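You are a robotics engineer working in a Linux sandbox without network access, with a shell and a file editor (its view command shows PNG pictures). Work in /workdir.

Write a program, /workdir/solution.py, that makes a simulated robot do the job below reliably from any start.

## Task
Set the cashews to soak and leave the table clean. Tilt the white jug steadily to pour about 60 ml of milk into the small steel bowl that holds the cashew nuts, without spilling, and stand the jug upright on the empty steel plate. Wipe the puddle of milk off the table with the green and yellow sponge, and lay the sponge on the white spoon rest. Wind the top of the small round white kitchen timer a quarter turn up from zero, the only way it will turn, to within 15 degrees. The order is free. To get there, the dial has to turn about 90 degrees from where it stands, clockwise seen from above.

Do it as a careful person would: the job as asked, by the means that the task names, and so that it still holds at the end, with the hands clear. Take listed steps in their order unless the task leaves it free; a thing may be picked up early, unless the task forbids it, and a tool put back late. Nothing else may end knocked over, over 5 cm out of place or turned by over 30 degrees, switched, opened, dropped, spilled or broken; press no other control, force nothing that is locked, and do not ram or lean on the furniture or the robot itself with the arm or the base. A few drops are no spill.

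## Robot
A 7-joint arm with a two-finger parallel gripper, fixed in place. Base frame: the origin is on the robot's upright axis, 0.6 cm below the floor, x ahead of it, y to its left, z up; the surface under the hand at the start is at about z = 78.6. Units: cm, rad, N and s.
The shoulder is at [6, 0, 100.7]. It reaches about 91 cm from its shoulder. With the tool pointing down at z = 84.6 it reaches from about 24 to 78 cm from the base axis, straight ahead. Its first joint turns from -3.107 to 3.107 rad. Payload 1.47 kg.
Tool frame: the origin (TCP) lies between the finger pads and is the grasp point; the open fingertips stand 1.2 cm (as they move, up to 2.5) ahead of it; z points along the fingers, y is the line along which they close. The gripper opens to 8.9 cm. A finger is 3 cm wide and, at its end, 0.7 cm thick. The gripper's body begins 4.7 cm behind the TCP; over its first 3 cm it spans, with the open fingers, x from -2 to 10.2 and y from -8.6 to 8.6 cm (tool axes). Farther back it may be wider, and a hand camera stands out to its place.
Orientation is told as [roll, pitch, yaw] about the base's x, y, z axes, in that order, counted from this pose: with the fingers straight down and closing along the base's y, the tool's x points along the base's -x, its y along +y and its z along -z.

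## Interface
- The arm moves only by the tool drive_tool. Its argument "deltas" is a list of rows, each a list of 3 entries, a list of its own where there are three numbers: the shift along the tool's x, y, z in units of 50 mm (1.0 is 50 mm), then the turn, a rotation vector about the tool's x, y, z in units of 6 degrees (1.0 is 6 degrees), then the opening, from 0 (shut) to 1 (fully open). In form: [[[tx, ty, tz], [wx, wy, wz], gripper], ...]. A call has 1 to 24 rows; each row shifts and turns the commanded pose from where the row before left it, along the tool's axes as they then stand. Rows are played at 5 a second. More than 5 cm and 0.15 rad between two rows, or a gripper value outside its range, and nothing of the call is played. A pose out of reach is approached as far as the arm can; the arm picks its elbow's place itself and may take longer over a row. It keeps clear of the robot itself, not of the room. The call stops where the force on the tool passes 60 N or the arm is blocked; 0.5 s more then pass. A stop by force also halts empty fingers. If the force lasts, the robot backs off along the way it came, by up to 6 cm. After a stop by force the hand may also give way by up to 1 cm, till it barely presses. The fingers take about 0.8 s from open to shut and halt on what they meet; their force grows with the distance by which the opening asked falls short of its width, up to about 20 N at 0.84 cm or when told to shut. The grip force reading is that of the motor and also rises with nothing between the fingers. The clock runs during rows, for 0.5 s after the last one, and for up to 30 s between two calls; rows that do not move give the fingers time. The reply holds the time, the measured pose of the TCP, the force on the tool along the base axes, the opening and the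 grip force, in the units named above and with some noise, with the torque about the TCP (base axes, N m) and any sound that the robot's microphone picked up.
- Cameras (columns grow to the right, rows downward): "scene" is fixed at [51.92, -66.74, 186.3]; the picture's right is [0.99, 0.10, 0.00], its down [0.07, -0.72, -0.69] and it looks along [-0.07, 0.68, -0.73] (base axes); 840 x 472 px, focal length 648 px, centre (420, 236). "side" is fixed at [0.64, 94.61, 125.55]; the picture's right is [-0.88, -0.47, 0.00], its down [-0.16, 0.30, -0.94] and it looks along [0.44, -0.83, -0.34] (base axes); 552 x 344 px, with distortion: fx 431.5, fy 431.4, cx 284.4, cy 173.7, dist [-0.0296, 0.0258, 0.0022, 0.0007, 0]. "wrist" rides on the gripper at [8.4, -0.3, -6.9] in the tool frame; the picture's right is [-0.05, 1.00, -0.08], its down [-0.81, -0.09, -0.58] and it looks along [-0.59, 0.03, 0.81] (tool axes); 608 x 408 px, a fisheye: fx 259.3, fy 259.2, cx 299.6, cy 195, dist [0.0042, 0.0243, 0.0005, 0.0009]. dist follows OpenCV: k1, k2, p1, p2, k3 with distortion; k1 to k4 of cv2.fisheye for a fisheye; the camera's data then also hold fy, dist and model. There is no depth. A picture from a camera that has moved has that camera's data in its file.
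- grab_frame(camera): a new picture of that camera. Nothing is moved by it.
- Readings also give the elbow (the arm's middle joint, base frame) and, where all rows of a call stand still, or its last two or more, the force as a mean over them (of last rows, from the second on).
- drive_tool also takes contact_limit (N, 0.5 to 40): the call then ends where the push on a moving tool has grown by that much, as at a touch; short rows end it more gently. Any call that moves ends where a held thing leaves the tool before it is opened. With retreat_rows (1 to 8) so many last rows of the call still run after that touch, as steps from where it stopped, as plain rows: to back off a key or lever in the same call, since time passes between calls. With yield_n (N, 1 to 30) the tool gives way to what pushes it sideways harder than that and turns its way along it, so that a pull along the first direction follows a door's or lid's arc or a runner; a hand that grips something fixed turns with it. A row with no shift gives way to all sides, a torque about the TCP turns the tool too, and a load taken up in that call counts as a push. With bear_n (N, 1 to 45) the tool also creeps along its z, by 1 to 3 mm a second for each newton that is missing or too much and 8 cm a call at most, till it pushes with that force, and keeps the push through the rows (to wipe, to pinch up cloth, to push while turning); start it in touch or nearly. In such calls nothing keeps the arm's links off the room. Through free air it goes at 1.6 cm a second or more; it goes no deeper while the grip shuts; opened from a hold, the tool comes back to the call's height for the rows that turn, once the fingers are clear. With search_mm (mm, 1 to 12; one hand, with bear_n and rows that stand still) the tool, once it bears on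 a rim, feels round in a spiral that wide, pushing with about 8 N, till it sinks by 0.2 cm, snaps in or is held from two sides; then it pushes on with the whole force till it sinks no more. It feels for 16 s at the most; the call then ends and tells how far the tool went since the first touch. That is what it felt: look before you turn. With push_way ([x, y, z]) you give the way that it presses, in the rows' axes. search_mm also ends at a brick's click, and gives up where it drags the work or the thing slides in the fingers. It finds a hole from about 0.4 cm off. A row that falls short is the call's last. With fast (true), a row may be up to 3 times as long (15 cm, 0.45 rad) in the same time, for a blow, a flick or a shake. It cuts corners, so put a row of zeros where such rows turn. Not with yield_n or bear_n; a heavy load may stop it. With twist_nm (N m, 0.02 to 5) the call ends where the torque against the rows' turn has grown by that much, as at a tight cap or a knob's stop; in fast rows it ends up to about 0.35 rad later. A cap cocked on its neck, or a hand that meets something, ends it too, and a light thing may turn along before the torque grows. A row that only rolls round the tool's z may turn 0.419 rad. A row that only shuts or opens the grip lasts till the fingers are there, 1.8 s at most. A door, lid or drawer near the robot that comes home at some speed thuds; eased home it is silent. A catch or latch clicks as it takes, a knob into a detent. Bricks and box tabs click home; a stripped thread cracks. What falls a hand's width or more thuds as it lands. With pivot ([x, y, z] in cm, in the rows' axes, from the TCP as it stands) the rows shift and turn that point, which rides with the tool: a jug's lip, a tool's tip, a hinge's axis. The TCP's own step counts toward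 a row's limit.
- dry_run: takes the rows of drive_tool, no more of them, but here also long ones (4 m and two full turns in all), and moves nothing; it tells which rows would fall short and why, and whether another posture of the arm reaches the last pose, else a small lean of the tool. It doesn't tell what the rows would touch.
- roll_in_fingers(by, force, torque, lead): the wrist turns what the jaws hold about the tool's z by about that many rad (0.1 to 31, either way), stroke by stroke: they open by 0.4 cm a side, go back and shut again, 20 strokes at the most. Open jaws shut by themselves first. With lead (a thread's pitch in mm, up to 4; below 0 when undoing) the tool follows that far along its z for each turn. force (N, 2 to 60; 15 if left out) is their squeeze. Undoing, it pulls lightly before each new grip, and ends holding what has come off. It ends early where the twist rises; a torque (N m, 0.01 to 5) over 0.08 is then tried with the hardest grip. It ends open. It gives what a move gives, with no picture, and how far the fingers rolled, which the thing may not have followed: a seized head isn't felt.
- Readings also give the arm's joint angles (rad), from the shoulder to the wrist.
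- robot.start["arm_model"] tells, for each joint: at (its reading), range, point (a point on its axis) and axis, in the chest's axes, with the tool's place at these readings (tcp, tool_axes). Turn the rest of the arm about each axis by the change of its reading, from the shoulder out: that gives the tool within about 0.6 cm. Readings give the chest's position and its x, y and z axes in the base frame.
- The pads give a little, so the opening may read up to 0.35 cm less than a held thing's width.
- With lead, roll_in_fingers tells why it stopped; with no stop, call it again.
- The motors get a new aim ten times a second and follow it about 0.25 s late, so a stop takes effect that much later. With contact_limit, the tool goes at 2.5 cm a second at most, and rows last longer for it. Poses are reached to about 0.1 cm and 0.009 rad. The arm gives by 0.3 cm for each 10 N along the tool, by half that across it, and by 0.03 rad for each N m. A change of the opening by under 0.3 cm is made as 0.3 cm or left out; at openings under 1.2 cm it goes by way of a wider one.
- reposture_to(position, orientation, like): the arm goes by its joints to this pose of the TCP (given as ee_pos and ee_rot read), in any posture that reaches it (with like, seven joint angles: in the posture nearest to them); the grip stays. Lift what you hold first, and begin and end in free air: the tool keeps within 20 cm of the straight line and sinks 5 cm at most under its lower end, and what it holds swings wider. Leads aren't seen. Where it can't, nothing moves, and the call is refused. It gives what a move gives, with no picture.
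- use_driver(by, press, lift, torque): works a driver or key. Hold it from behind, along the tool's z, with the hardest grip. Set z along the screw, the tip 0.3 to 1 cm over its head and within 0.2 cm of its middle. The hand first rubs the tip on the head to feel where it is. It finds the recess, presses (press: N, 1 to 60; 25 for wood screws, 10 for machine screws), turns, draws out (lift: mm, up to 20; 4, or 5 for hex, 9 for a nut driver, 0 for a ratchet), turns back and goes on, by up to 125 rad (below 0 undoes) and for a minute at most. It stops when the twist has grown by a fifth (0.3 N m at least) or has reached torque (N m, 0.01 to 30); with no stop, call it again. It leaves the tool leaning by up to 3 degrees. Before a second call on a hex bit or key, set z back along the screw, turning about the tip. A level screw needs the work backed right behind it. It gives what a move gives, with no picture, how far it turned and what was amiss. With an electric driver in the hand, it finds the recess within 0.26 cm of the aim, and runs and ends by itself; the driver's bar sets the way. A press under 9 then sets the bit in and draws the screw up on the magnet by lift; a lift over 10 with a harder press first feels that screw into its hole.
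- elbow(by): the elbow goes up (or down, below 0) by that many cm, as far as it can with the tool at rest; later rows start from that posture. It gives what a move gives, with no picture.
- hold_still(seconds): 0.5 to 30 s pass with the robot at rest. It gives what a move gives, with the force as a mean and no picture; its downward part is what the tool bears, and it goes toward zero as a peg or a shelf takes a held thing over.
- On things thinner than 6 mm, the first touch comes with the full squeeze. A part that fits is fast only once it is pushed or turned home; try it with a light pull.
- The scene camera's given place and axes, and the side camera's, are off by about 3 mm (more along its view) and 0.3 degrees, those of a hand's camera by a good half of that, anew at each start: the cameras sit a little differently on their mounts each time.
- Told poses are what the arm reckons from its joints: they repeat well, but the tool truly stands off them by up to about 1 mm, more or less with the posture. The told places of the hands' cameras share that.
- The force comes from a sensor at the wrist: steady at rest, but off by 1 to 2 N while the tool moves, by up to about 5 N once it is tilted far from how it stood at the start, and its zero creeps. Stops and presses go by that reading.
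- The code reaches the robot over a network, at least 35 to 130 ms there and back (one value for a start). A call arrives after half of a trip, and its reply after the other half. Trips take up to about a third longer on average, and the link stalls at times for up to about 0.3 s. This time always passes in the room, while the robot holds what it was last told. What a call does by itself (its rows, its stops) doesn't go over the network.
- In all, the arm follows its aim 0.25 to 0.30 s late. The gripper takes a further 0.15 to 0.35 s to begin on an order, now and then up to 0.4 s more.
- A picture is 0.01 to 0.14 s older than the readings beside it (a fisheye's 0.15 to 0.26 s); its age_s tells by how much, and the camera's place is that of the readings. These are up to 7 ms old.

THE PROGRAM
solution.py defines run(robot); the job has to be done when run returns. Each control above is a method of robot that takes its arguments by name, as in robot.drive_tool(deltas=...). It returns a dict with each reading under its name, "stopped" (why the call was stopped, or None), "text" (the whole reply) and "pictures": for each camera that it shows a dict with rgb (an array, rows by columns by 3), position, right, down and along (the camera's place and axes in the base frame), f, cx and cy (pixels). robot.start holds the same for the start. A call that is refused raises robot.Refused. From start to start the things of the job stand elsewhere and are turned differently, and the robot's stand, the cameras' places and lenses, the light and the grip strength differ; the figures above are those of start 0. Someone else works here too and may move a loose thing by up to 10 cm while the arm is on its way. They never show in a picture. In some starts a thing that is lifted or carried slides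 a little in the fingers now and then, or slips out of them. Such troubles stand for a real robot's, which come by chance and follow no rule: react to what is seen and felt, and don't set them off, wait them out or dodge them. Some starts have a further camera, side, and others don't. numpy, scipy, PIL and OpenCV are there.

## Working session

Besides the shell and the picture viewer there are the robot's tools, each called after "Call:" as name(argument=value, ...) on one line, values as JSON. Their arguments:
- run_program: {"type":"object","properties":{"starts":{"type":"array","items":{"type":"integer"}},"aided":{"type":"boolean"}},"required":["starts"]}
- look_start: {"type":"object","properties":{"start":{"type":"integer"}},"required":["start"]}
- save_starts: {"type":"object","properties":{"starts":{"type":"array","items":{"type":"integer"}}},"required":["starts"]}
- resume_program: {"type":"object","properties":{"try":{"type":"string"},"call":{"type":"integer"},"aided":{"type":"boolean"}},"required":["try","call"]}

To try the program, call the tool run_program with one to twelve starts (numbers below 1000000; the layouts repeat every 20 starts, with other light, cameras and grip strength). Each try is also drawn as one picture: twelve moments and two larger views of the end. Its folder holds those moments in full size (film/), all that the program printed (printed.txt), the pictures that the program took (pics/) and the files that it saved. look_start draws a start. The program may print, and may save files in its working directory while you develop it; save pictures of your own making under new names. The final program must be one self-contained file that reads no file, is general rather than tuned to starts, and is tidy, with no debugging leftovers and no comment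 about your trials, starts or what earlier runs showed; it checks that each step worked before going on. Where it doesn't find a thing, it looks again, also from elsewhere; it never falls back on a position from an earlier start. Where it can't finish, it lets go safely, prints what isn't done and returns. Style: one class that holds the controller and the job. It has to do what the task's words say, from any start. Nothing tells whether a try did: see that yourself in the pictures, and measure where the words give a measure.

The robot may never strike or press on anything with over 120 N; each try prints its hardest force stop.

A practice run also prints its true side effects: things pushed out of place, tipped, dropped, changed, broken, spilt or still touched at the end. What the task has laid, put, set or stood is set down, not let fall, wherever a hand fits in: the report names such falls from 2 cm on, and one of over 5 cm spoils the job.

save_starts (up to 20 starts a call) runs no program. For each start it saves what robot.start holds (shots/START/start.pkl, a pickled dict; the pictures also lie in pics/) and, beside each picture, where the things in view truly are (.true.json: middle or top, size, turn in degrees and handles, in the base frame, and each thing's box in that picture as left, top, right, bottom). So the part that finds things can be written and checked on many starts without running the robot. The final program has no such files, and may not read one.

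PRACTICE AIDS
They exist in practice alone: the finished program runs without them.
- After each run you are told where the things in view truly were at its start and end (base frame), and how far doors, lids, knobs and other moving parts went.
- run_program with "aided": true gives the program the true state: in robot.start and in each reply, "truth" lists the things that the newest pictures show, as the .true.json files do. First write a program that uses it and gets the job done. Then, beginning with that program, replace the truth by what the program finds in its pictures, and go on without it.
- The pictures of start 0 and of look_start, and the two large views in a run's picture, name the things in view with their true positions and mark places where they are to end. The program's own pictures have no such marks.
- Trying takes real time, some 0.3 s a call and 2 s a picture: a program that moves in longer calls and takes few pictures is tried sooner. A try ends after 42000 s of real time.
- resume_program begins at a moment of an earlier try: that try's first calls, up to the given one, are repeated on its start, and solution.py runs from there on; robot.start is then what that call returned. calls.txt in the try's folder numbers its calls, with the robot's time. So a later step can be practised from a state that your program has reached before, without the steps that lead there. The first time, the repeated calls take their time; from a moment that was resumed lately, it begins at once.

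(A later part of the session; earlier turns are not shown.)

Call:
run_program(starts=[40,41,42,43,44,45,46,48], aided=true)

```text
start 40: the program ran to its end; ended at 203 s after 127 calls; force stops 0; side effects: spilled 11 ml or g; something was spilt; picture: runs/011_start40/film.png
truly, at the start (base frame, cm): milk jug middle [61.3, 1.1, 83.6], turned -166.0 degrees; cashew bowl middle [50.1, 13.7, 80.6], turned -180.0 degrees; steel serving plate middle [70.8, 27.8, 79.8], turned -42.0 degrees; sponge middle [38.4, 38.8, 80.2]; spoon rest middle [59.7, 42.2, 80.0], turned -149.0 degrees; dial middle [25.7, 32.6, 83.4], turned to 0.0 degrees (shut 0.0, open 355.0); kitchen timer middle [25.7, 32.6, 80.3], turned 8.0 degrees; cashew middle [50.0, 15.8, 79.4], turned 112.0 degrees; cashew middle [47.9, 13.6, 79.4], turned -162.0 degrees; cashew middle [49.6, 13.7, 79.4], turned -153.0 degrees; cashew middle [50.9, 14.1, 79.5], turned 24.0 degrees; cashew middle [52.2, 13.8, 79.4], turned 21.0 degrees; cashew middle [50.1, 11.7, 79.4], turned -68.0 degrees; plantain slice middle [45.0, 48.1, 79.9]; plantain slice middle [44.7, 51.1, 80.3]; plantain slice middle [48.4, 49.9, 79.5]
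truly, at the end (base frame, cm): milk jug middle [71.1, 27.8, 84.0], turned 23.0 degrees; cashew bowl middle [50.1, 13.7, 80.6], turned -180.0 degrees; steel serving plate middle [70.8, 27.8, 79.8], turned -42.0 degrees; sponge middle [38.4, 38.8, 80.2]; spoon rest middle [59.7, 42.2, 80.0], turned -149.0 degrees; dial middle [25.7, 32.6, 83.4], turned to 0.0 degrees (shut 0.0, open 355.0); cashew middle [51.0, 13.6, 79.6], turned 2.0 degrees; cashew middle [48.3, 15.1, 79.4], turned 149.0 degrees; kitchen timer middle [25.7, 32.6, 80.3], turned 8.0 degrees; plantain slice middle [45.0, 48.1, 79.9]; plantain slice middle [48.4, 49.9, 79.5]; plantain slice middle [52.0, 50.2, 79.8]; plantain slice middle [44.7, 51.1, 80.3]; wooden spatula middle [87.0, 22.0, 79.1], turned 44.0 degrees; plantain slice middle [51.7, 53.4, 80.6]; plantain slice middle [47.2, 53.5, 79.6]
truly, parts that move: dial turns from 0 (shut) to 355 (open) degrees: 0 at the start, 0 to 0 on the way, 0 at the end; power key slides from 0 (shut) to 1 (open) mm: -0 at the start, -0 to -0 on the way, -0 at the end; menu key slides from 0 (shut) to 1 (open) mm: -0 at the start, -0 to -0 on the way, -0 at the end; up key slides from 0 (shut) to 1 (open) mm: -0 at the start, -0 to -0 on the way, -0 at the end
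poured 76 ml

start 41: the program ran to its end; ended at 196 s after 127 calls; force stops 0; side effects: none; picture: runs/011_start41/film.png
truly, at the start (base frame, cm): milk jug middle [63.4, 5.2, 83.9], turned -74.0 degrees; cashew bowl middle [53.3, 13.0, 81.0], turned -38.0 degrees; steel serving plate middle [70.1, 27.2, 80.1], turned -47.0 degrees; sponge middle [22.4, 28.9, 80.6]; spoon rest middle [54.0, 37.2, 80.3], turned -146.0 degrees; dial middle [36.2, 38.6, 83.7], turned to 0.0 degrees (shut 0.0, open 355.0); cashew middle [52.1, 11.4, 79.7], turned -106.0 degrees; cashew middle [52.5, 13.3, 79.9], turned 166.0 degrees; cashew middle [51.6, 14.3, 79.7], turned 163.0 degrees; cashew middle [53.7, 12.8, 79.7], turned -11.0 degrees; cashew middle [55.1, 11.8, 79.7], turned -20.0 degrees; cashew middle [54.5, 14.6, 79.7], turned 74.0 degrees
truly, at the end (base frame, cm): milk jug middle [71.2, 27.6, 84.3], turned 23.0 degrees; cashew bowl middle [53.3, 13.0, 81.0], turned -38.0 degrees; steel serving plate middle [70.1, 27.2, 80.1], turned -47.0 degrees; sponge middle [22.4, 28.9, 80.6]; spoon rest middle [54.0, 37.2, 80.3], turned -146.0 degrees; dial middle [36.2, 38.6, 83.7], turned to 0.0 degrees (shut 0.0, open 355.0); kitchen timer middle [36.2, 38.6, 80.7], turned -105.0 degrees; plantain slice middle [45.1, 46.9, 80.3]; plantain slice middle [52.3, 48.6, 80.2]; plantain slice middle [48.7, 48.5, 79.9]; spoon middle [80.9, 38.4, 79.8], turned 143.0 degrees; wooden spatula middle [88.6, 22.3, 79.5], turned 47.0 degrees; plantain slice middle [45.1, 49.9, 80.7]; plantain slice middle [52.2, 51.7, 80.9]; plantain slice middle [47.7, 52.2, 79.9]; yellow bowl middle [47.6, 52.4, 81.5], turned -49.0 degrees
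truly, parts that move: dial turns from 0 (shut) to 355 (open) degrees: 0 at the start, 0 to 0 on the way, 0 at the end; power key slides from 0 (shut) to 1 (open) mm: -0 at the start, -0 to -0 on the way, -0 at the end; menu key slides from 0 (shut) to 1 (open) mm: -0 at the start, -0 to -0 on the way, -0 at the end; up key slides from 0 (shut) to 1 (open) mm: -0 at the start, -0 to -0 on the way, -0 at the end
poured 66 ml

start 42: the program ran to its end; ended at 205 s after 128 calls; force stops 0; side effects: none; picture: runs/011_start42/film.png
truly, at the start (base frame, cm): milk jug middle [51.5, -9.7, 83.5], turned -89.0 degrees; cashew bowl middle [53.9, 12.6, 80.5], turned 88.0 degrees; steel serving plate middle [66.9, 23.1, 79.7], turned -53.0 degrees; sponge middle [16.3, 33.0, 80.1]; spoon rest middle [57.8, 38.3, 79.9], turned -141.0 degrees; dial middle [23.9, 43.8, 83.3], turned to 0.0 degrees (shut 0.0, open 355.0); cashew middle [53.8, 10.5, 79.3], turned -72.0 degrees; cashew middle [51.8, 12.7, 79.3], turned -160.0 degrees; cashew middle [54.1, 11.8, 79.4], turned -69.0 degrees; cashew middle [53.8, 13.1, 79.3], turned 114.0 degrees; cashew middle [55.9, 12.6, 79.3], turned 19.0 degrees; cashew middle [53.8, 14.8, 79.3], turned 105.0 degrees
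truly, at the end (base frame, cm): milk jug middle [68.0, 23.5, 83.9], turned 20.0 degrees; cashew bowl middle [53.9, 12.6, 80.5], turned 88.0 degrees; steel serving plate middle [66.9, 23.1, 79.7], turned -53.0 degrees; sponge middle [16.3, 33.0, 80.1]; spoon rest middle [57.8, 38.3, 79.9], turned -141.0 degrees; dial middle [23.9, 43.8, 83.3], turned to 0.0 degrees (shut 0.0, open 355.0); cashew middle [51.1, 12.2, 79.5], turned -133.0 degrees; cashew middle [54.3, 15.1, 79.3], turned 90.0 degrees; wooden spatula middle [80.4, 15.8, 79.0], turned 49.0 degrees; plantain slice middle [43.1, 45.5, 79.8]; spoon middle [77.8, 36.6, 79.4], turned 132.0 degrees; plantain slice middle [50.3, 47.2, 79.7]; plantain slice middle [46.6, 47.1, 79.4]; plantain slice middle [43.1, 48.5, 80.2]; plantain slice middle [50.1, 50.3, 80.5]; plantain slice middle [45.7, 50.8, 79.5]
truly, parts that move: dial turns from 0 (shut) to 355 (open) degrees: 0 at the start, 0 to 0 on the way, 0 at the end; power key slides from 0 (shut) to 1 (open) mm: -0 at the start, -0 to -0 on the way, -0 at the end; menu key slides from 0 (shut) to 1 (open) mm: -0 at the start, -0 to -0 on the way, -0 at the end; up key slides from 0 (shut) to 1 (open) mm: -0 at the start, -0 to -0 on the way, -0 at the end
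poured 56 ml

start 43: the program ran to its end; ended at 193 s after 127 calls; force stops 0; side effects: spilled 5 ml or g; something was spilt; picture: runs/011_start43/film.png
truly, at the start (base frame, cm): milk jug middle [55.6, -0.6, 83.9], turned -47.0 degrees; cashew bowl middle [41.1, 10.6, 80.9], turned 36.0 degrees; steel serving plate middle [63.1, 27.0, 80.1], turned -28.0 degrees; sponge middle [19.8, 24.7, 80.5]; spoon rest middle [51.8, 40.9, 80.3], turned -133.0 degrees; dial middle [4.7, 54.5, 83.7], turned to 0.0 degrees (shut 0.0, open 355.0); cashew middle [42.8, 12.0, 79.7], turned 54.0 degrees; cashew middle [39.9, 12.2, 79.7], turned 148.0 degrees; cashew middle [41.5, 10.9, 79.7], turned 63.0 degrees; cashew middle [40.6, 9.9, 79.8], turned -120.0 degrees; cashew middle [42.3, 9.0, 79.7], turned -33.0 degrees; cashew middle [39.4, 9.3, 79.7], turned -124.0 degrees; plantain slice middle [36.6, 47.0, 80.2]; plantain slice middle [43.6, 49.4, 80.1]; plantain slice middle [40.0, 49.0, 79.8]; plantain slice middle [36.3, 50.0, 80.6]
truly, at the end (base frame, cm): milk jug middle [64.3, 27.5, 84.3], turned 26.0 degrees; cashew bowl middle [41.1, 10.6, 80.9], turned 36.0 degrees; steel serving plate middle [63.1, 27.0, 80.1], turned -28.0 degrees; sponge middle [19.8, 24.7, 80.5]; spoon rest middle [51.8, 40.9, 80.3], turned -133.0 degrees; dial middle [4.7, 54.5, 83.7], turned to 0.0 degrees (shut 0.0, open 355.0); plantain slice middle [36.6, 47.0, 80.2]; plantain slice middle [40.0, 49.0, 79.8]; plantain slice middle [43.6, 49.4, 80.1]; wooden spatula middle [78.0, 22.5, 79.4], turned 49.0 degrees; plantain slice middle [36.3, 50.0, 80.6]; plantain slice middle [43.1, 52.6, 80.9]; plantain slice middle [34.0, 51.9, 79.8]; plantain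 slice middle [38.6, 52.6, 79.9]; yellow bowl middle [38.5, 52.8, 81.5], turned -43.0 degrees; spoon middle [72.4, 40.9, 79.8], turned 146.0 degrees
truly, parts that move: dial turns from 0 (shut) to 355 (open) degrees: 0 at the start, 0 to 0 on the way, 0 at the end; power key slides from 0 (shut) to 1 (open) mm: -0 at the start, -0 to -0 on the way, -0 at the end; menu key slides from 0 (shut) to 1 (open) mm: -0 at the start, -0 to -0 on the way, -0 at the end
poured 70 ml

start 44: the program ran to its end; ended at 206 s after 130 calls; force stops 0; side effects: cashew was pushed out of place; cashew was pushed out of place; cashew was pushed out of place; cashew was pushed out of place; cashew was pushed out of place; picture: runs/011_start44/film.png
truly, at the start (base frame, cm): milk jug middle [61.3, -4.7, 83.1], turned 142.0 degrees; cashew bowl middle [52.6, 5.7, 80.1], turned -56.0 degrees; steel serving plate middle [73.4, 16.4, 79.3], turned -63.0 degrees; sponge middle [25.7, 19.6, 79.7]; spoon rest middle [62.4, 30.0, 79.5], turned -136.0 degrees; dial middle [17.7, 51.9, 82.9], turned to 0.0 degrees (shut 0.0, open 355.0); cashew middle [50.9, 4.6, 78.9], turned -125.0 degrees; cashew middle [53.9, 4.0, 78.9], turned -39.0 degrees; cashew middle [51.8, 6.2, 79.0], turned 147.0 degrees; cashew middle [52.9, 5.4, 78.9], turned -29.0 degrees; cashew middle [51.3, 7.5, 78.9], turned 144.0 degrees; cashew middle [54.2, 6.9, 78.9], turned 56.0 degrees
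truly, at the end (base frame, cm): milk jug middle [74.6, 16.7, 83.5], turned 15.0 degrees; cashew bowl middle [52.5, 5.4, 80.1], turned -56.0 degrees; steel serving plate middle [73.4, 16.4, 79.3], turned -63.0 degrees; sponge middle [25.7, 19.6, 79.7]; spoon rest middle [62.4, 30.0, 79.5], turned -136.0 degrees; dial middle [17.7, 51.9, 82.9], turned to 0.0 degrees (shut 0.0, open 355.0); plantain slice middle [47.9, 38.2, 79.4]; plantain slice middle [51.5, 39.7, 79.0]; plantain slice middle [55.1, 39.8, 79.3]; plantain slice middle [47.9, 41.2, 79.8]; wooden spatula middle [88.1, 9.3, 78.6], turned 37.0 degrees; plantain slice middle [55.0, 42.9, 80.1]; plantain slice middle [50.5, 43.4, 79.1]; yellow bowl middle [50.5, 43.7, 80.7], turned -50.0 degrees; spoon middle [82.5, 29.1, 79.0], turned 139.0 degrees; plantain slice middle [45.9, 43.3, 79.0]
truly, parts that move: dial turns from 0 (shut) to 355 (open) degrees: 0 at the start, 0 to 0 on the way, 0 at the end; power key slides from 0 (shut) to 1 (open) mm: -0 at the start, -0 to -0 on the way, -0 at the end; menu key slides from 0 (shut) to 1 (open) mm: -0 at the start, -0 to -0 on the way, -0 at the end; up key slides from 0 (shut) to 1 (open) mm: -0 at the start, -0 to -0 on the way, -0 at the end; down key slides from 0 (shut) to 1 (open) mm: -0 at the start, -0 to -0 on the way, -0 at the end; timer key slides from 0 (shut) to 1 (open) mm: -0 at the start, -0 to -0 on the way, -0 at the end
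poured 78 ml

start 45: the program ran to its end; ended at 200 s after 128 calls; force stops 0; side effects: none; picture: runs/011_start45/film.png
truly, at the start (base frame, cm): milk jug middle [57.0, -3.9, 82.8], turned 151.0 degrees; cashew bowl middle [45.0, 7.7, 79.9], turned -62.0 degrees; steel serving plate middle [64.8, 24.1, 79.0], turned -40.0 degrees; sponge middle [14.1, 32.3, 79.5]; spoon rest middle [54.5, 39.4, 79.3], turned -134.0 degrees; dial middle [1.3, 43.7, 82.6], turned to 0.0 degrees (shut 0.0, open 355.0); power key middle [15.7, 59.9, 83.8], slid to -0.0 (shut 0.0, open 0.1); menu key middle [13.7, 61.6, 83.8], slid to -0.0 (shut 0.0, open 0.1); plantain slice middle [36.7, 50.8, 79.9]; plantain slice middle [35.9, 48.7, 78.8]; plantain slice middle [38.2, 46.9, 79.6]; up key middle [12.0, 63.2, 83.8], slid to -0.0 (shut 0.0, open 0.1); plantain slice middle [36.6, 53.9, 79.0]; plantain slice middle [38.6, 43.9, 79.2]; yellow bowl middle [40.5, 49.7, 80.4], turned -42.0 degrees; plantain slice middle [40.0, 53.2, 79.4]
truly, at the end (base frame, cm): milk jug middle [66.0, 24.6, 83.2], turned 23.0 degrees; cashew bowl middle [45.0, 7.7, 79.9], turned -62.0 degrees; steel serving plate middle [64.8, 24.1, 79.0], turned -40.0 degrees; sponge middle [14.1, 32.3, 79.5]; spoon rest middle [54.5, 39.4, 79.3], turned -134.0 degrees; dial middle [1.3, 43.7, 82.6], turned to 0.0 degrees (shut 0.0, open 355.0); cashew middle [46.0, 6.9, 78.8], turned 141.0 degrees; cashew middle [44.0, 6.4, 78.8], turned 117.0 degrees; cashew middle [43.8, 8.9, 78.8], turned -154.0 degrees; cashew middle [45.8, 9.8, 78.6], turned 112.0 degrees; plantain slice middle [38.6, 43.9, 79.2]; wooden spatula middle [80.7, 19.1, 78.4], turned 47.0 degrees; plantain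 slice middle [41.9, 45.9, 78.8]; plantain slice middle [45.5, 46.4, 79.1]; plantain slice middle [38.2, 46.9, 79.6]; spoon middle [74.0, 38.7, 78.7], turned 158.0 degrees
truly, parts that move: dial turns from 0 (shut) to 355 (open) degrees: 0 at the start, 0 to 0 on the way, 0 at the end; power key slides from 0 (shut) to 1 (open) mm: -0 at the start, -0 to -0 on the way, -0 at the end; menu key slides from 0 (shut) to 1 (open) mm: -0 at the start, -0 to -0 on the way, -0 at the end; up key slides from 0 (shut) to 1 (open) mm: -0 at the start, -0 to -0 on the way, -0 at the end
poured 64 ml

start 46: the program ran to its end; ended at 201 s after 126 calls; force stops 0; side effects: none; picture: runs/011_start46/film.png
truly, at the start (base frame, cm): milk jug middle [63.1, 11.0, 82.1], turned 2.0 degrees; cashew bowl middle [43.9, 7.3, 79.1], turned 50.0 degrees; steel serving plate middle [70.0, 28.8, 78.3], turned -34.0 degrees; sponge middle [28.6, 47.3, 78.7]; spoon rest middle [58.8, 43.1, 78.5], turned -137.0 degrees; dial middle [17.4, 52.1, 81.9], turned to 0.0 degrees (shut 0.0, open 355.0); cashew middle [42.6, 5.6, 77.9], turned -110.0 degrees; cashew middle [43.7, 6.5, 78.0], turned -106.0 degrees; cashew middle [42.4, 8.5, 77.9], turned 162.0 degrees; cashew middle [45.5, 6.0, 77.9], turned -19.0 degrees; cashew middle [44.2, 7.7, 77.9], turned 77.0 degrees; cashew middle [45.3, 9.0, 77.9], turned 68.0 degrees
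truly, at the end (base frame, cm): milk jug middle [70.7, 29.0, 82.5], turned 24.0 degrees; cashew bowl middle [43.9, 7.3, 79.1], turned 50.0 degrees; steel serving plate middle [70.0, 28.8, 78.3], turned -34.0 degrees; sponge middle [28.6, 47.3, 78.7]; spoon rest middle [58.8, 43.1, 78.5], turned -137.0 degrees; dial middle [17.4, 52.1, 81.9], turned to 0.0 degrees (shut 0.0, open 355.0); plantain slice middle [43.5, 49.6, 78.4]
truly, parts that move: dial turns from 0 (shut) to 355 (open) degrees: 0 at the start, 0 to 0 on the way, 0 at the end; power key slides from 0 (shut) to 1 (open) mm: -0 at the start, -0 to -0 on the way, -0 at the end; menu key slides from 0 (shut) to 1 (open) mm: -0 at the start, -0 to -0 on the way, -0 at the end; up key slides from 0 (shut) to 1 (open) mm: -0 at the start, -0 to -0 on the way, -0 at the end
poured 79 ml

start 48: the program ran to its end; ended at 236 s after 155 calls; force stops 0; side effects: none; picture: runs/011_start48/film.png
truly, at the start (base frame, cm): milk jug middle [34.4, -23.8, 82.4], turned -74.0 degrees; cashew bowl middle [45.9, -21.7, 79.5], turned -89.0 degrees; steel serving plate middle [67.0, -23.5, 78.6], turned -73.0 degrees; sponge middle [32.8, 4.4, 79.0]; spoon rest middle [65.7, -5.5, 78.8], turned -163.0 degrees; dial middle [40.4, 36.6, 82.2], turned to 0.0 degrees (shut 0.0, open 355.0); power key middle [52.1, 36.0, 83.3], slid to -0.0 (shut 0.0, open 0.1); plantain slice middle [58.5, 8.8, 78.8]; kitchen timer middle [40.4, 36.6, 79.1], turned 171.0 degrees; plantain slice middle [60.2, 11.3, 79.2]; plantain slice middle [59.7, 14.2, 78.3]; plantain slice middle [61.7, 15.3, 79.5]; menu key middle [51.9, 38.6, 83.3], slid to -0.0 (shut 0.0, open 0.1); plantain slice middle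 [62.3, 8.1, 78.4]; yellow bowl middle [63.7, 11.9, 80.0], turned -84.0 degrees; up key middle [51.6, 41.0, 83.3], slid to -0.0 (shut 0.0, open 0.1)
truly, at the end (base frame, cm): milk jug middle [68.2, -24.1, 82.8], turned -21.0 degrees; cashew bowl middle [45.9, -21.7, 79.5], turned -89.0 degrees; steel serving plate middle [67.0, -23.5, 78.6], turned -73.0 degrees; sponge middle [32.8, 4.4, 79.0]; spoon rest middle [65.7, -5.5, 78.8], turned -163.0 degrees; dial middle [40.4, 36.6, 82.2], turned to 0.0 degrees (shut 0.0, open 355.0); cashew middle [44.6, -20.4, 78.3], turned 39.0 degrees; cashew middle [46.4, -19.5, 78.2], turned 102.0 degrees; wooden spatula middle [73.7, -36.8, 78.0], turned 8.0 degrees; plantain slice middle [58.5, 8.8, 78.8]; plantain slice middle [62.3, 8.1, 78.4]; spoon middle [82.3, -19.7, 78.3], turned 121.0 degrees; plantain slice middle [60.2, 11.3, 79.2]; plantain slice middle [67.0, 8.7, 79.4]; plantain slice middle [63.6, 11.7, 78.4]; yellow bowl middle [63.7, 11.9, 80.0], turned -84.0 degrees
truly, parts that move: dial turns from 0 (shut) to 355 (open) degrees: 0 at the start, 0 to 0 on the way, 0 at the end; power key slides from 0 (shut) to 1 (open) mm: -0 at the start, -0 to -0 on the way, -0 at the end; menu key slides from 0 (shut) to 1 (open) mm: -0 at the start, -0 to -0 on the way, -0 at the end; up key slides from 0 (shut) to 1 (open) mm: -0 at the start, -0 to -0 on the way, -0 at the end; down key slides from 0 (shut) to 1 (open) mm: -0 at the start, -0 to -0 on the way, -0 at the end; lock key slides from 0 (shut) to 1 (open) mm: -0 at the start, -0 to -0 on the way, -0 at the end; timer key slides from 0 (shut) to 1 (open) mm: -0 at the start, -0 to -0 on the way, -0 at the end
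poured 57 ml
```

```bash
cd /workdir; for d in runs/011_*; do echo $d; grep -E "^X|MOVED|RAISED|off |-> True" $d/log.txt | cut -c1-200; done
```

```text
runs/011_start40
X w [317.02, 330.62]
X hold 10.9 [0, 7, 11, 13, 15, 14, 15, 14, 11, 11] lean 53.8 54 27.6
X w [248.13, 243.29]
  off [-0.81, -0.28, -0.21, 0.0, 0.01] [0.34, 1.13, 0.28, 0.45, -0.25, 1.57, 0.04] {} [0.0, -0.1, 0.3]
X level 4.98 0.01 before 210.41 by level 65.29 by weight 75.83
runs/011_start41
X w [524.55, 527.18]
X hold 10.8 [0, 6, 10, 12, 15, 15, 14, 17, 16, 16] lean 54.2 54 24.0
X w [455.15, 459.9]
  off [-0.99, -0.38, -0.25, -0.0, 0.0] [0.36, 1.12, 0.16, 0.44, -0.14, 1.58, 0.02] {} [0.5, -0.3, -0.1]
X level 5.06 0.01 before 211.34 by level 63.59 by weight 66.35
runs/011_start42
X w [403.75, 416.58]
X hold 11.2 [0, 5, 12, 7, 8, 10, 11, 15, 21, 20] lean 54.09 54 27.4
X w [351.09, 353.64]
X level 4.94 0.02 before 211.34 by level 67.54 by weight 56.12
runs/011_start43
X w [445.55, 461.09]
X hold 10.6 [0, 5, 8, 8, 8, 11, 15, 16, 18, 18] lean 54.26 54 28.2
X w [381.16, 380.65]
X level 5.02 0.02 before 212.27 by level 65.82 by weight 70.31
runs/011_start44
58.0 #10 check_hold -> True [-0.12, 0.0, -5.98, 0.02, -0.05] op 7.19 27.8 true [1.91, 0.06, -1.24] 0 lean 0.11
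X w [446.4, 449.71]
X hold 11.3 [0, 13, 16, 18, 19, 20, 21, 17, 19, 20] lean 56.95 57 27.6
X w [367.31, 367.23]
185.3 #16 check_hold -> True [-0.56, 0.0, -6.86, 0.03, -0.11] op 6.83 28.2 true [1.71, 0.1, -2.34] 0 lean 2.81
  off [-0.45, -0.13, -0.08, -0.02, 0.02] [0.27, 1.1, -0.11, 0.49, 0.1, 1.53, -0.04] {} [0.1, 0.6, 0.0]
X level 4.62 0.02 before 210.41 by level 77.53 by weight 78.43
runs/011_start45
55.1 #9 check_hold -> True [-0.2, 0.0, -7.16, 0.03, -0.02] op 6.85 27.9 true [1.84, 0.04, -2.19] 0 lean 0.11
X w [323.14, 340.3]
X hold 11.0 [0, 11, 13, 10, 18, 18, 18, 19, 19, 23] lean 55.52 56 27.8
X w [265.55, 266.99]
X level 4.82 0.01 before 209.48 by level 69.71 by weight 63.55
runs/011_start46
X w [301.22, 304.88]
X hold 11.0 [0, 9, 11, 14, 16, 18, 18, 21, 20, 20] lean 54.09 54 28.8
X w [222.31, 220.69]
  off [-0.62, -0.18, -0.12, 0.0, 0.01] [0.4, 1.22, 0.12, 0.32, -0.12, 1.61, 0.01] {} [0.3, 0.1, 0.0]
X level 4.94 0.01 before 211.34 by level 67.54 by weight 79.17
runs/011_start48
  off [1.91, 0.67, 0.04, -0.04, -0.0] [3.06, -0.7, -0.69, 2.27, -0.6, 1.08, 0.47] {} [-0.4, 0.0, -0.2]
X w [359.84, 374.36]
X hold 11.1 [0, 4, 8, 11, 12, 12, 15, 17, 17, 16] lean 54.37 55 27.8
X w [304.96, 312.27]
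X level 4.98 0.01 before 212.27 by level 67.14 by weight 56.78
```

```bash
cd /workdir/dev; ls -la; cat build.sh; cat p0_head.py
```

```text
total 156
drwxr-xr-x 3 agent agent  4096 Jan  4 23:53 .
drwxr-xr-x 8 agent agent  4096 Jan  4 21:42 ..
-rwxr-xr-x 1 agent agent   224 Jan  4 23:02 build.sh
-rw-r--r-- 1 agent agent  3592 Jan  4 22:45 common.py
-rw-r--r-- 1 agent agent  3529 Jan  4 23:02 dbg.py
-rw-r--r-- 1 agent agent  1351 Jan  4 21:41 e1.py
-rw-r--r-- 1 agent agent  2086 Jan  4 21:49 e2.py
-rw-r--r-- 1 agent agent  1489 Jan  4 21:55 e3.py
-rw-r--r-- 1 agent agent  1833 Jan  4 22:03 e4.py
-rw-r--r-- 1 agent agent  2223 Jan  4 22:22 e5.py
-rw-r--r-- 1 agent agent  2222 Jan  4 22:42 e6.py
drwxr-xr-x 2 agent agent  4096 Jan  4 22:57 old
-rw-r--r-- 1 agent agent  9258 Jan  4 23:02 p0_head.py
-rw-r--r-- 1 agent agent 13398 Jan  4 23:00 p1_vision.py
-rw-r--r-- 1 agent agent  2434 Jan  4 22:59 p2_arm.py
-rw-r--r-- 1 agent agent 29235 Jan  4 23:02 p3_job.py
-rw-r--r-- 1 agent agent   727 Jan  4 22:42 pud.py
-rw-r--r-- 1 agent agent  1204 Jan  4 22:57 t1.py
-rw-r--r-- 1 agent agent   862 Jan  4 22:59 t2.py
-rw-r--r-- 1 agent agent  1213 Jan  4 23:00 t3.py
-rw-r--r-- 1 agent agent   236 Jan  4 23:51 t4.py
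-rw-r--r-- 1 agent agent  1270 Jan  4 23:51 tt.py
-rw-r--r-- 1 agent agent   679 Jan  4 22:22 vol.py
-rw-r--r-- 1 agent agent  1462 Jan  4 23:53 x1.py
-rw-r--r-- 1 agent agent  4815 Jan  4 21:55 xbase.py
#!/bin/sh
# build.sh [extra files]: final = no args; dev = dbg.py
cd /workdir/dev; cat p0_head.py p1_vision.py p2_arm.py p3_job.py "$@" > ../solution.py; python -c "import ast;ast.parse(open('/workdir/solution.py').read())"
"""Soak the cashews, wipe up the puddle and wind the timer.

Things are found by matching their outlines to the edges in pictures. The place of a thing
and the pose of the hand are both (x, y, z, yaw, lean): a thing's origin is in its foot, the
hand's at the TCP with x towards the camera and z up the wrist. Leaning tips z towards -x.
Units: cm, rad, N, ml.
"""
from types import SimpleNamespace

import cv2
import numpy as np
from scipy.spatial.transform import Rotation

UP = np.array([0.0, 0.0, 1.0, 0.0, 0.0])
HALF_TURN = np.diag([-1.0, -1.0, 1.0])
HAND_TO_TOOL = np.array([1.0, -1.0, -1.0])
FULL_OPENING = 8.9
NOMINAL_TABLE = 78.2
CRUISE_HEIGHT = 19.0

# The least score at which a thing counts as seen, in the order in which things are sought.
GOOD_FIT = {"yellow bowl": 0.45, "sponge": 0.5, "spoon rest": 0.45, "plate": 0.3, "jug": 0.3,
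            "timer": 0.33, "bowl": 0.37}

# Which parts of a place a fit may change, and by how much for each step.
ON_TABLE = (1, 1, 0, 0.2, 0)
ANY_HEIGHT = (1, 1, 1, 0.2, 0)
IN_FINGERS = (1, 0, 1, 0.2, 0.2)

# The jug's x axis points to its handle. Its wall is listed as (height, outer radius).
JUG_WALL = np.array([(0, 2.72), (1, 3.1), (2, 3.42), (3, 3.68), (3.6, 3.75), (4.4, 3.68),
                     (5, 3.52), (6, 3.27), (7, 3.05), (8, 2.9), (9, 2.95), (10, 3.08)])
JUG_HANDLE = np.array([(3.1, 8.2), (4.2, 8.65), (5.3, 8.65), (6.3, 8.15), (6.95, 7.3), (7.15, 6.3),
                       (6.85, 5.1), (6.0, 3.9), (4.9, 3.05), (3.7, 2.7)])
JUG_HEIGHT, JUG_FLOOR, JUG_THICKNESS, JUG_LIP = 10.0, 0.5, 0.28, 3.9
JUG_GRASP = 6.1
LIP_HEAD = 0.5
PORTION = 60.0
PLATE_FLOOR = 0.4
SPONGE_SIZE = np.array([9.4, 6.35, 3.15])
SPONGE_GRASP = 3.3
REST_HEIGHT = 1.3
TIMER_RADIUS, TIMER_HEIGHT, TIMER_GRASP = 3.1, 6.1, 6.0
WIND = np.radians(91)


# ---------------------------------------------------------------- geometry

def heading(yaw):
    """A level step of 1 cm, to be added to a place."""
    return np.array([np.cos(yaw), np.sin(yaw), 0.0, 0.0, 0.0])


def bearing(vector):
    return np.arctan2(vector[1], vector[0])


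def wrap(angle, period=2 * np.pi):
    return (angle + period / 2) % period - period / 2


def apart(a, b):
    """Distance in the table's plane."""
    return np.linalg.norm(np.asarray(a)[..., :2] - np.asarray(b)[..., :2], axis=-1)


def turned(place, yaw, lean=0.0):
    return np.r_[place[:3], yaw, lean]


def axes_of(place):
    return Rotation.from_euler("ZY", [place[3], -place[4]]).as_matrix()


def placed(points, places):
    """Points of a thing in the base frame, for one place or for an array of places."""
    x, y, z = np.asarray(points, np.float32).T
    px, py, pz, yaw, lean = np.moveaxis(np.asarray(places, np.float32)[..., None], -2, 0)
    x, z = np.cos(lean) * x - np.sin(lean) * z, np.sin(lean) * x + np.cos(lean) * z
    return np.stack([px + np.cos(yaw) * x - np.sin(yaw) * y, py + np.sin(yaw) * x + np.cos(yaw) * y, pz + z], -1)


def bringing(part, place):
    """The place of a whole that brings a part, given in the whole's frame, to this place."""
    whole = turned(place, *(place[3:] - part[3:]))
    whole[:3] -= axes_of(whole) @ part[:3]
    return whole


def between(start, goal, step=4.0, turn=0.14):
    """Evenly spaced poses that lead to the goal."""
    change = goal - start
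    count = np.ceil(max(np.linalg.norm(change[:3]) / step, np.linalg.norm(change[3:]) / turn, 1))
    return np.linspace(start, goal, int(count) + 1)[1:]


def ring(radius, z, count=32):
    angle = np.linspace(0, 2 * np.pi, count + 1)
    return np.stack([radius * np.cos(angle), radius * np.sin(angle), np.full(count + 1, z)], -1)


def disc(radius, z):
    return np.vstack([[(0, 0, z)], ring(radius / 2, z, 5)[1:], ring(radius, z, 10)[1:]])


def box(low, high):
    return np.array(np.meshgrid(*zip(low, high)), float).reshape(3, -1).T


def line(corners, spacing):
    """Evenly spaced points along a polyline."""
    corners = np.asarray(corners, float)
    run = np.r_[0, np.cumsum(np.linalg.norm(np.diff(corners, axis=0), axis=1))]
    at = np.linspace(0, run[-1], max(2, int(round(run[-1] / spacing)) + 1))
    return np.stack([np.interp(at, run, column) for column in corners.T], -1)


def grid_around(centre, radius, step):
    ticks = np.arange(-int(radius / step), int(radius / step) + 1) * step
    points = np.stack(np.meshgrid(ticks, ticks, [0.0]), -1).reshape(-1, 3)
    return points[np.linalg.norm(points, axis=1) <= radius] + np.asarray(centre)[:3]


# ---------------------------------------------------------------- shapes

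def shape(lines, tone, patch, solids=(), posts=(), yaws=(0,)):
    """lines: edges seen from any side; patch: points that show the tone; solids: convex parts
    that make the silhouette; posts: (x, y, height, radius) to keep clear of; yaws: turns to try."""
    return SimpleNamespace(lines=lines, tone=tone, patch=patch, solids=list(solids),
                           posts=np.reshape(posts, (-1, 4)), yaws=np.radians(yaws))


def spout_bulge(angle, z):
    """How far the spout stands out of the jug's round wall."""
    rise = np.clip((z - 7.8) / (JUG_HEIGHT - 7.8), 0, 1) ** 1.3
    return (JUG_LIP - JUG_WALL[-1, 1]) * rise * np.exp(-(wrap(angle - np.pi) / 0.4) ** 2)


def jug_bore(angle, z):
    return np.interp(z, *JUG_WALL.T) - JUG_THICKNESS + spout_bulge(angle, z)


def jug_shape():
    mouth = jug_bore(np.linspace(0, 2 * np.pi, 49), JUG_HEIGHT)
    rims = [ring(mouth + JUG_THICKNESS, JUG_HEIGHT - 0.1, 48), ring(mouth, JUG_HEIGHT - 0.05, 48)]
    hoops = [ring(radius, z) for z, radius in JUG_WALL]
    body = [np.vstack(hoops[:8]), np.vstack(hoops[7:10]), np.vstack([hoops[9], rims[0]])]
    spine = np.insert(JUG_HANDLE, 1, 0, axis=1)
    knot = np.vstack([box((-0.28, -0.55, -0.28), (0.28, 0.55, 0.28)),
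                      np.diag([0.44, 0.63, 0.44]), -np.diag([0.44, 0.63, 0.44])])
    handle = [np.vstack([a + knot, b + knot]) for a, b in zip(spine, spine[1:])]
    sides = [spine[:7] + (0, y, 0) for y in (-0.62, 0.62)]
    return shape(rims + sides, "pale", np.vstack([disc(2.5, 8), spine[1:6]]), body + handle,
                 [(0, 0, JUG_HEIGHT, JUG_LIP), (5.5, 0, 9.2, 2.2)], range(0, 360, 12))


def rest_shape():
    """The spoon rest, with its origin under the middle of its wide end."""
    half = np.array([(5.8, 0), (5.6, 1.7), (4.7, 3.05), (3.3, 4.1), (1.7, 4.65), (0, 4.78), (-1.9, 4.6),
                     (-3.8, 3.9), (-5.2, 3.0), (-6.1, 2.38), (-13.8, 2.33), (-15.0, 1.75), (-15.7, 0.7)])
    edge = np.insert(np.vstack([half, half[::-1] * (1, -1)]), 2, REST_HEIGHT, axis=1)
    patch = np.vstack([disc(3.6, 1.0), line([(-6, 0, 1), (-14, 0, 1)], 1.2)])
    return shape([edge], "white", patch, [], [(0, 0, 1.8, 5.6), (-8, 0, 2.8, 3), (-13, 0, 2.8, 3)],
                 range(0, 360, 8))


def sponge_shape(size, tone):
    x, y = size[:2] / 2
    quarter = np.array([(x, y - 0.6), (x - 0.6, y)])
    corners = np.vstack([quarter, quarter[::-1] * (-1, 1), -quarter, quarter[::-1] * (1, -1), quarter[:1]])
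    top, foot = (np.insert(corners, 2, z, axis=1) for z in (size[2] - 0.15, 0.15))
    return shape([top], tone, disc(0.75, size[2]) * (x, y, 1), [np.vstack([top, foot, line(foot, 1.5)])],
                 [(side * (x - y), 0, size[2], 1.3 * y) for side in (-1, 0, 1)], range(0, 180, 12))


def timer_shape():
    hoops = [ring(2.9, 0), ring(TIMER_RADIUS, 0.5), ring(TIMER_RADIUS, 5.0), ring(2.8, 5.7),
             ring(2.25, TIMER_HEIGHT + 0.1)]
    return shape([ring(2.95, 5.3)], "white", disc(1.9, TIMER_HEIGHT), [np.vstack(hoops)],
                 (0, 0, TIMER_HEIGHT, TIMER_RADIUS))


def vessel_shape(rings, tone, patch):
    radius, height = rings[0]
    return shape([ring(*hoop, 48) for hoop in rings], tone, patch, [], (0, 0, height + 0.3, radius))


SHAPES = {
    "jug": jug_shape(),
    "spoon rest": rest_shape(),
    "timer": timer_shape(),
    "sponge": sponge_shape(SPONGE_SIZE, "green"),
    "bowl": vessel_shape([(4.77, 3.9), (4.2, 3.9)], "nutty", disc(2.4, 1.6)),
    "plate": vessel_shape([(10.55, 2.1), (9.8, 2.1), (9.0, 0.3)], "plain", disc(6.5, PLATE_FLOOR)),
    "yellow bowl": vessel_shape([(10.05, 5.0), (9.4, 5.2)], "yellow", ring(9.0, 4.8, 12)),
}
PUDDLE = shape([ring(1, 0.05) * (4.6, 3.35, 1)], "plain", disc(1, 0.1) * (3.3, 2.1, 1), yaws=range(0, 180, 20))


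def finger_reach(opening):
    """How far the fingertips stand ahead of the TCP."""
    return np.interp(opening, [0, 3, 5.2, 6.2, 7.2, FULL_OPENING], [2.5, 2.45, 2.2, 2.0, 1.75, 1.2])


def pads_shape():
    """The edges of the open pads that the wrist camera sees against the room."""
    edge = np.insert([(-1.5, 2.4), (-1.5, -0.95), (-1.25, -1.2), (1.2, -1.2)], 1, FULL_OPENING / 2, axis=1)
    return shape([edge, edge * (1, -1, 1)], "any", edge)


def hand_solids(opening):
    """Convex parts of the gripper in the hand's frame."""
    gap, tip = opening / 2, -finger_reach(opening)
    finger = box((-1.55, gap, tip), (1.55, gap + 1.0, tip + 4))
    link = np.vstack([box((-1.7, gap + 0.3, tip + 3.8), (1.7, gap + 2.2, 4.7)),
                      box((-1.7, gap, tip + 5.3), (1.7, gap + 4.2, 7.5))])
    palm = [box((-2.0, y, 4.6), (3.0, y + 2.2, 7.5)) for y in (-4.4, -2.2, 0, 2.2)]
    return [part * (1, side, 1) for part in (finger, link) for side in (-1, 1)] + palm
```

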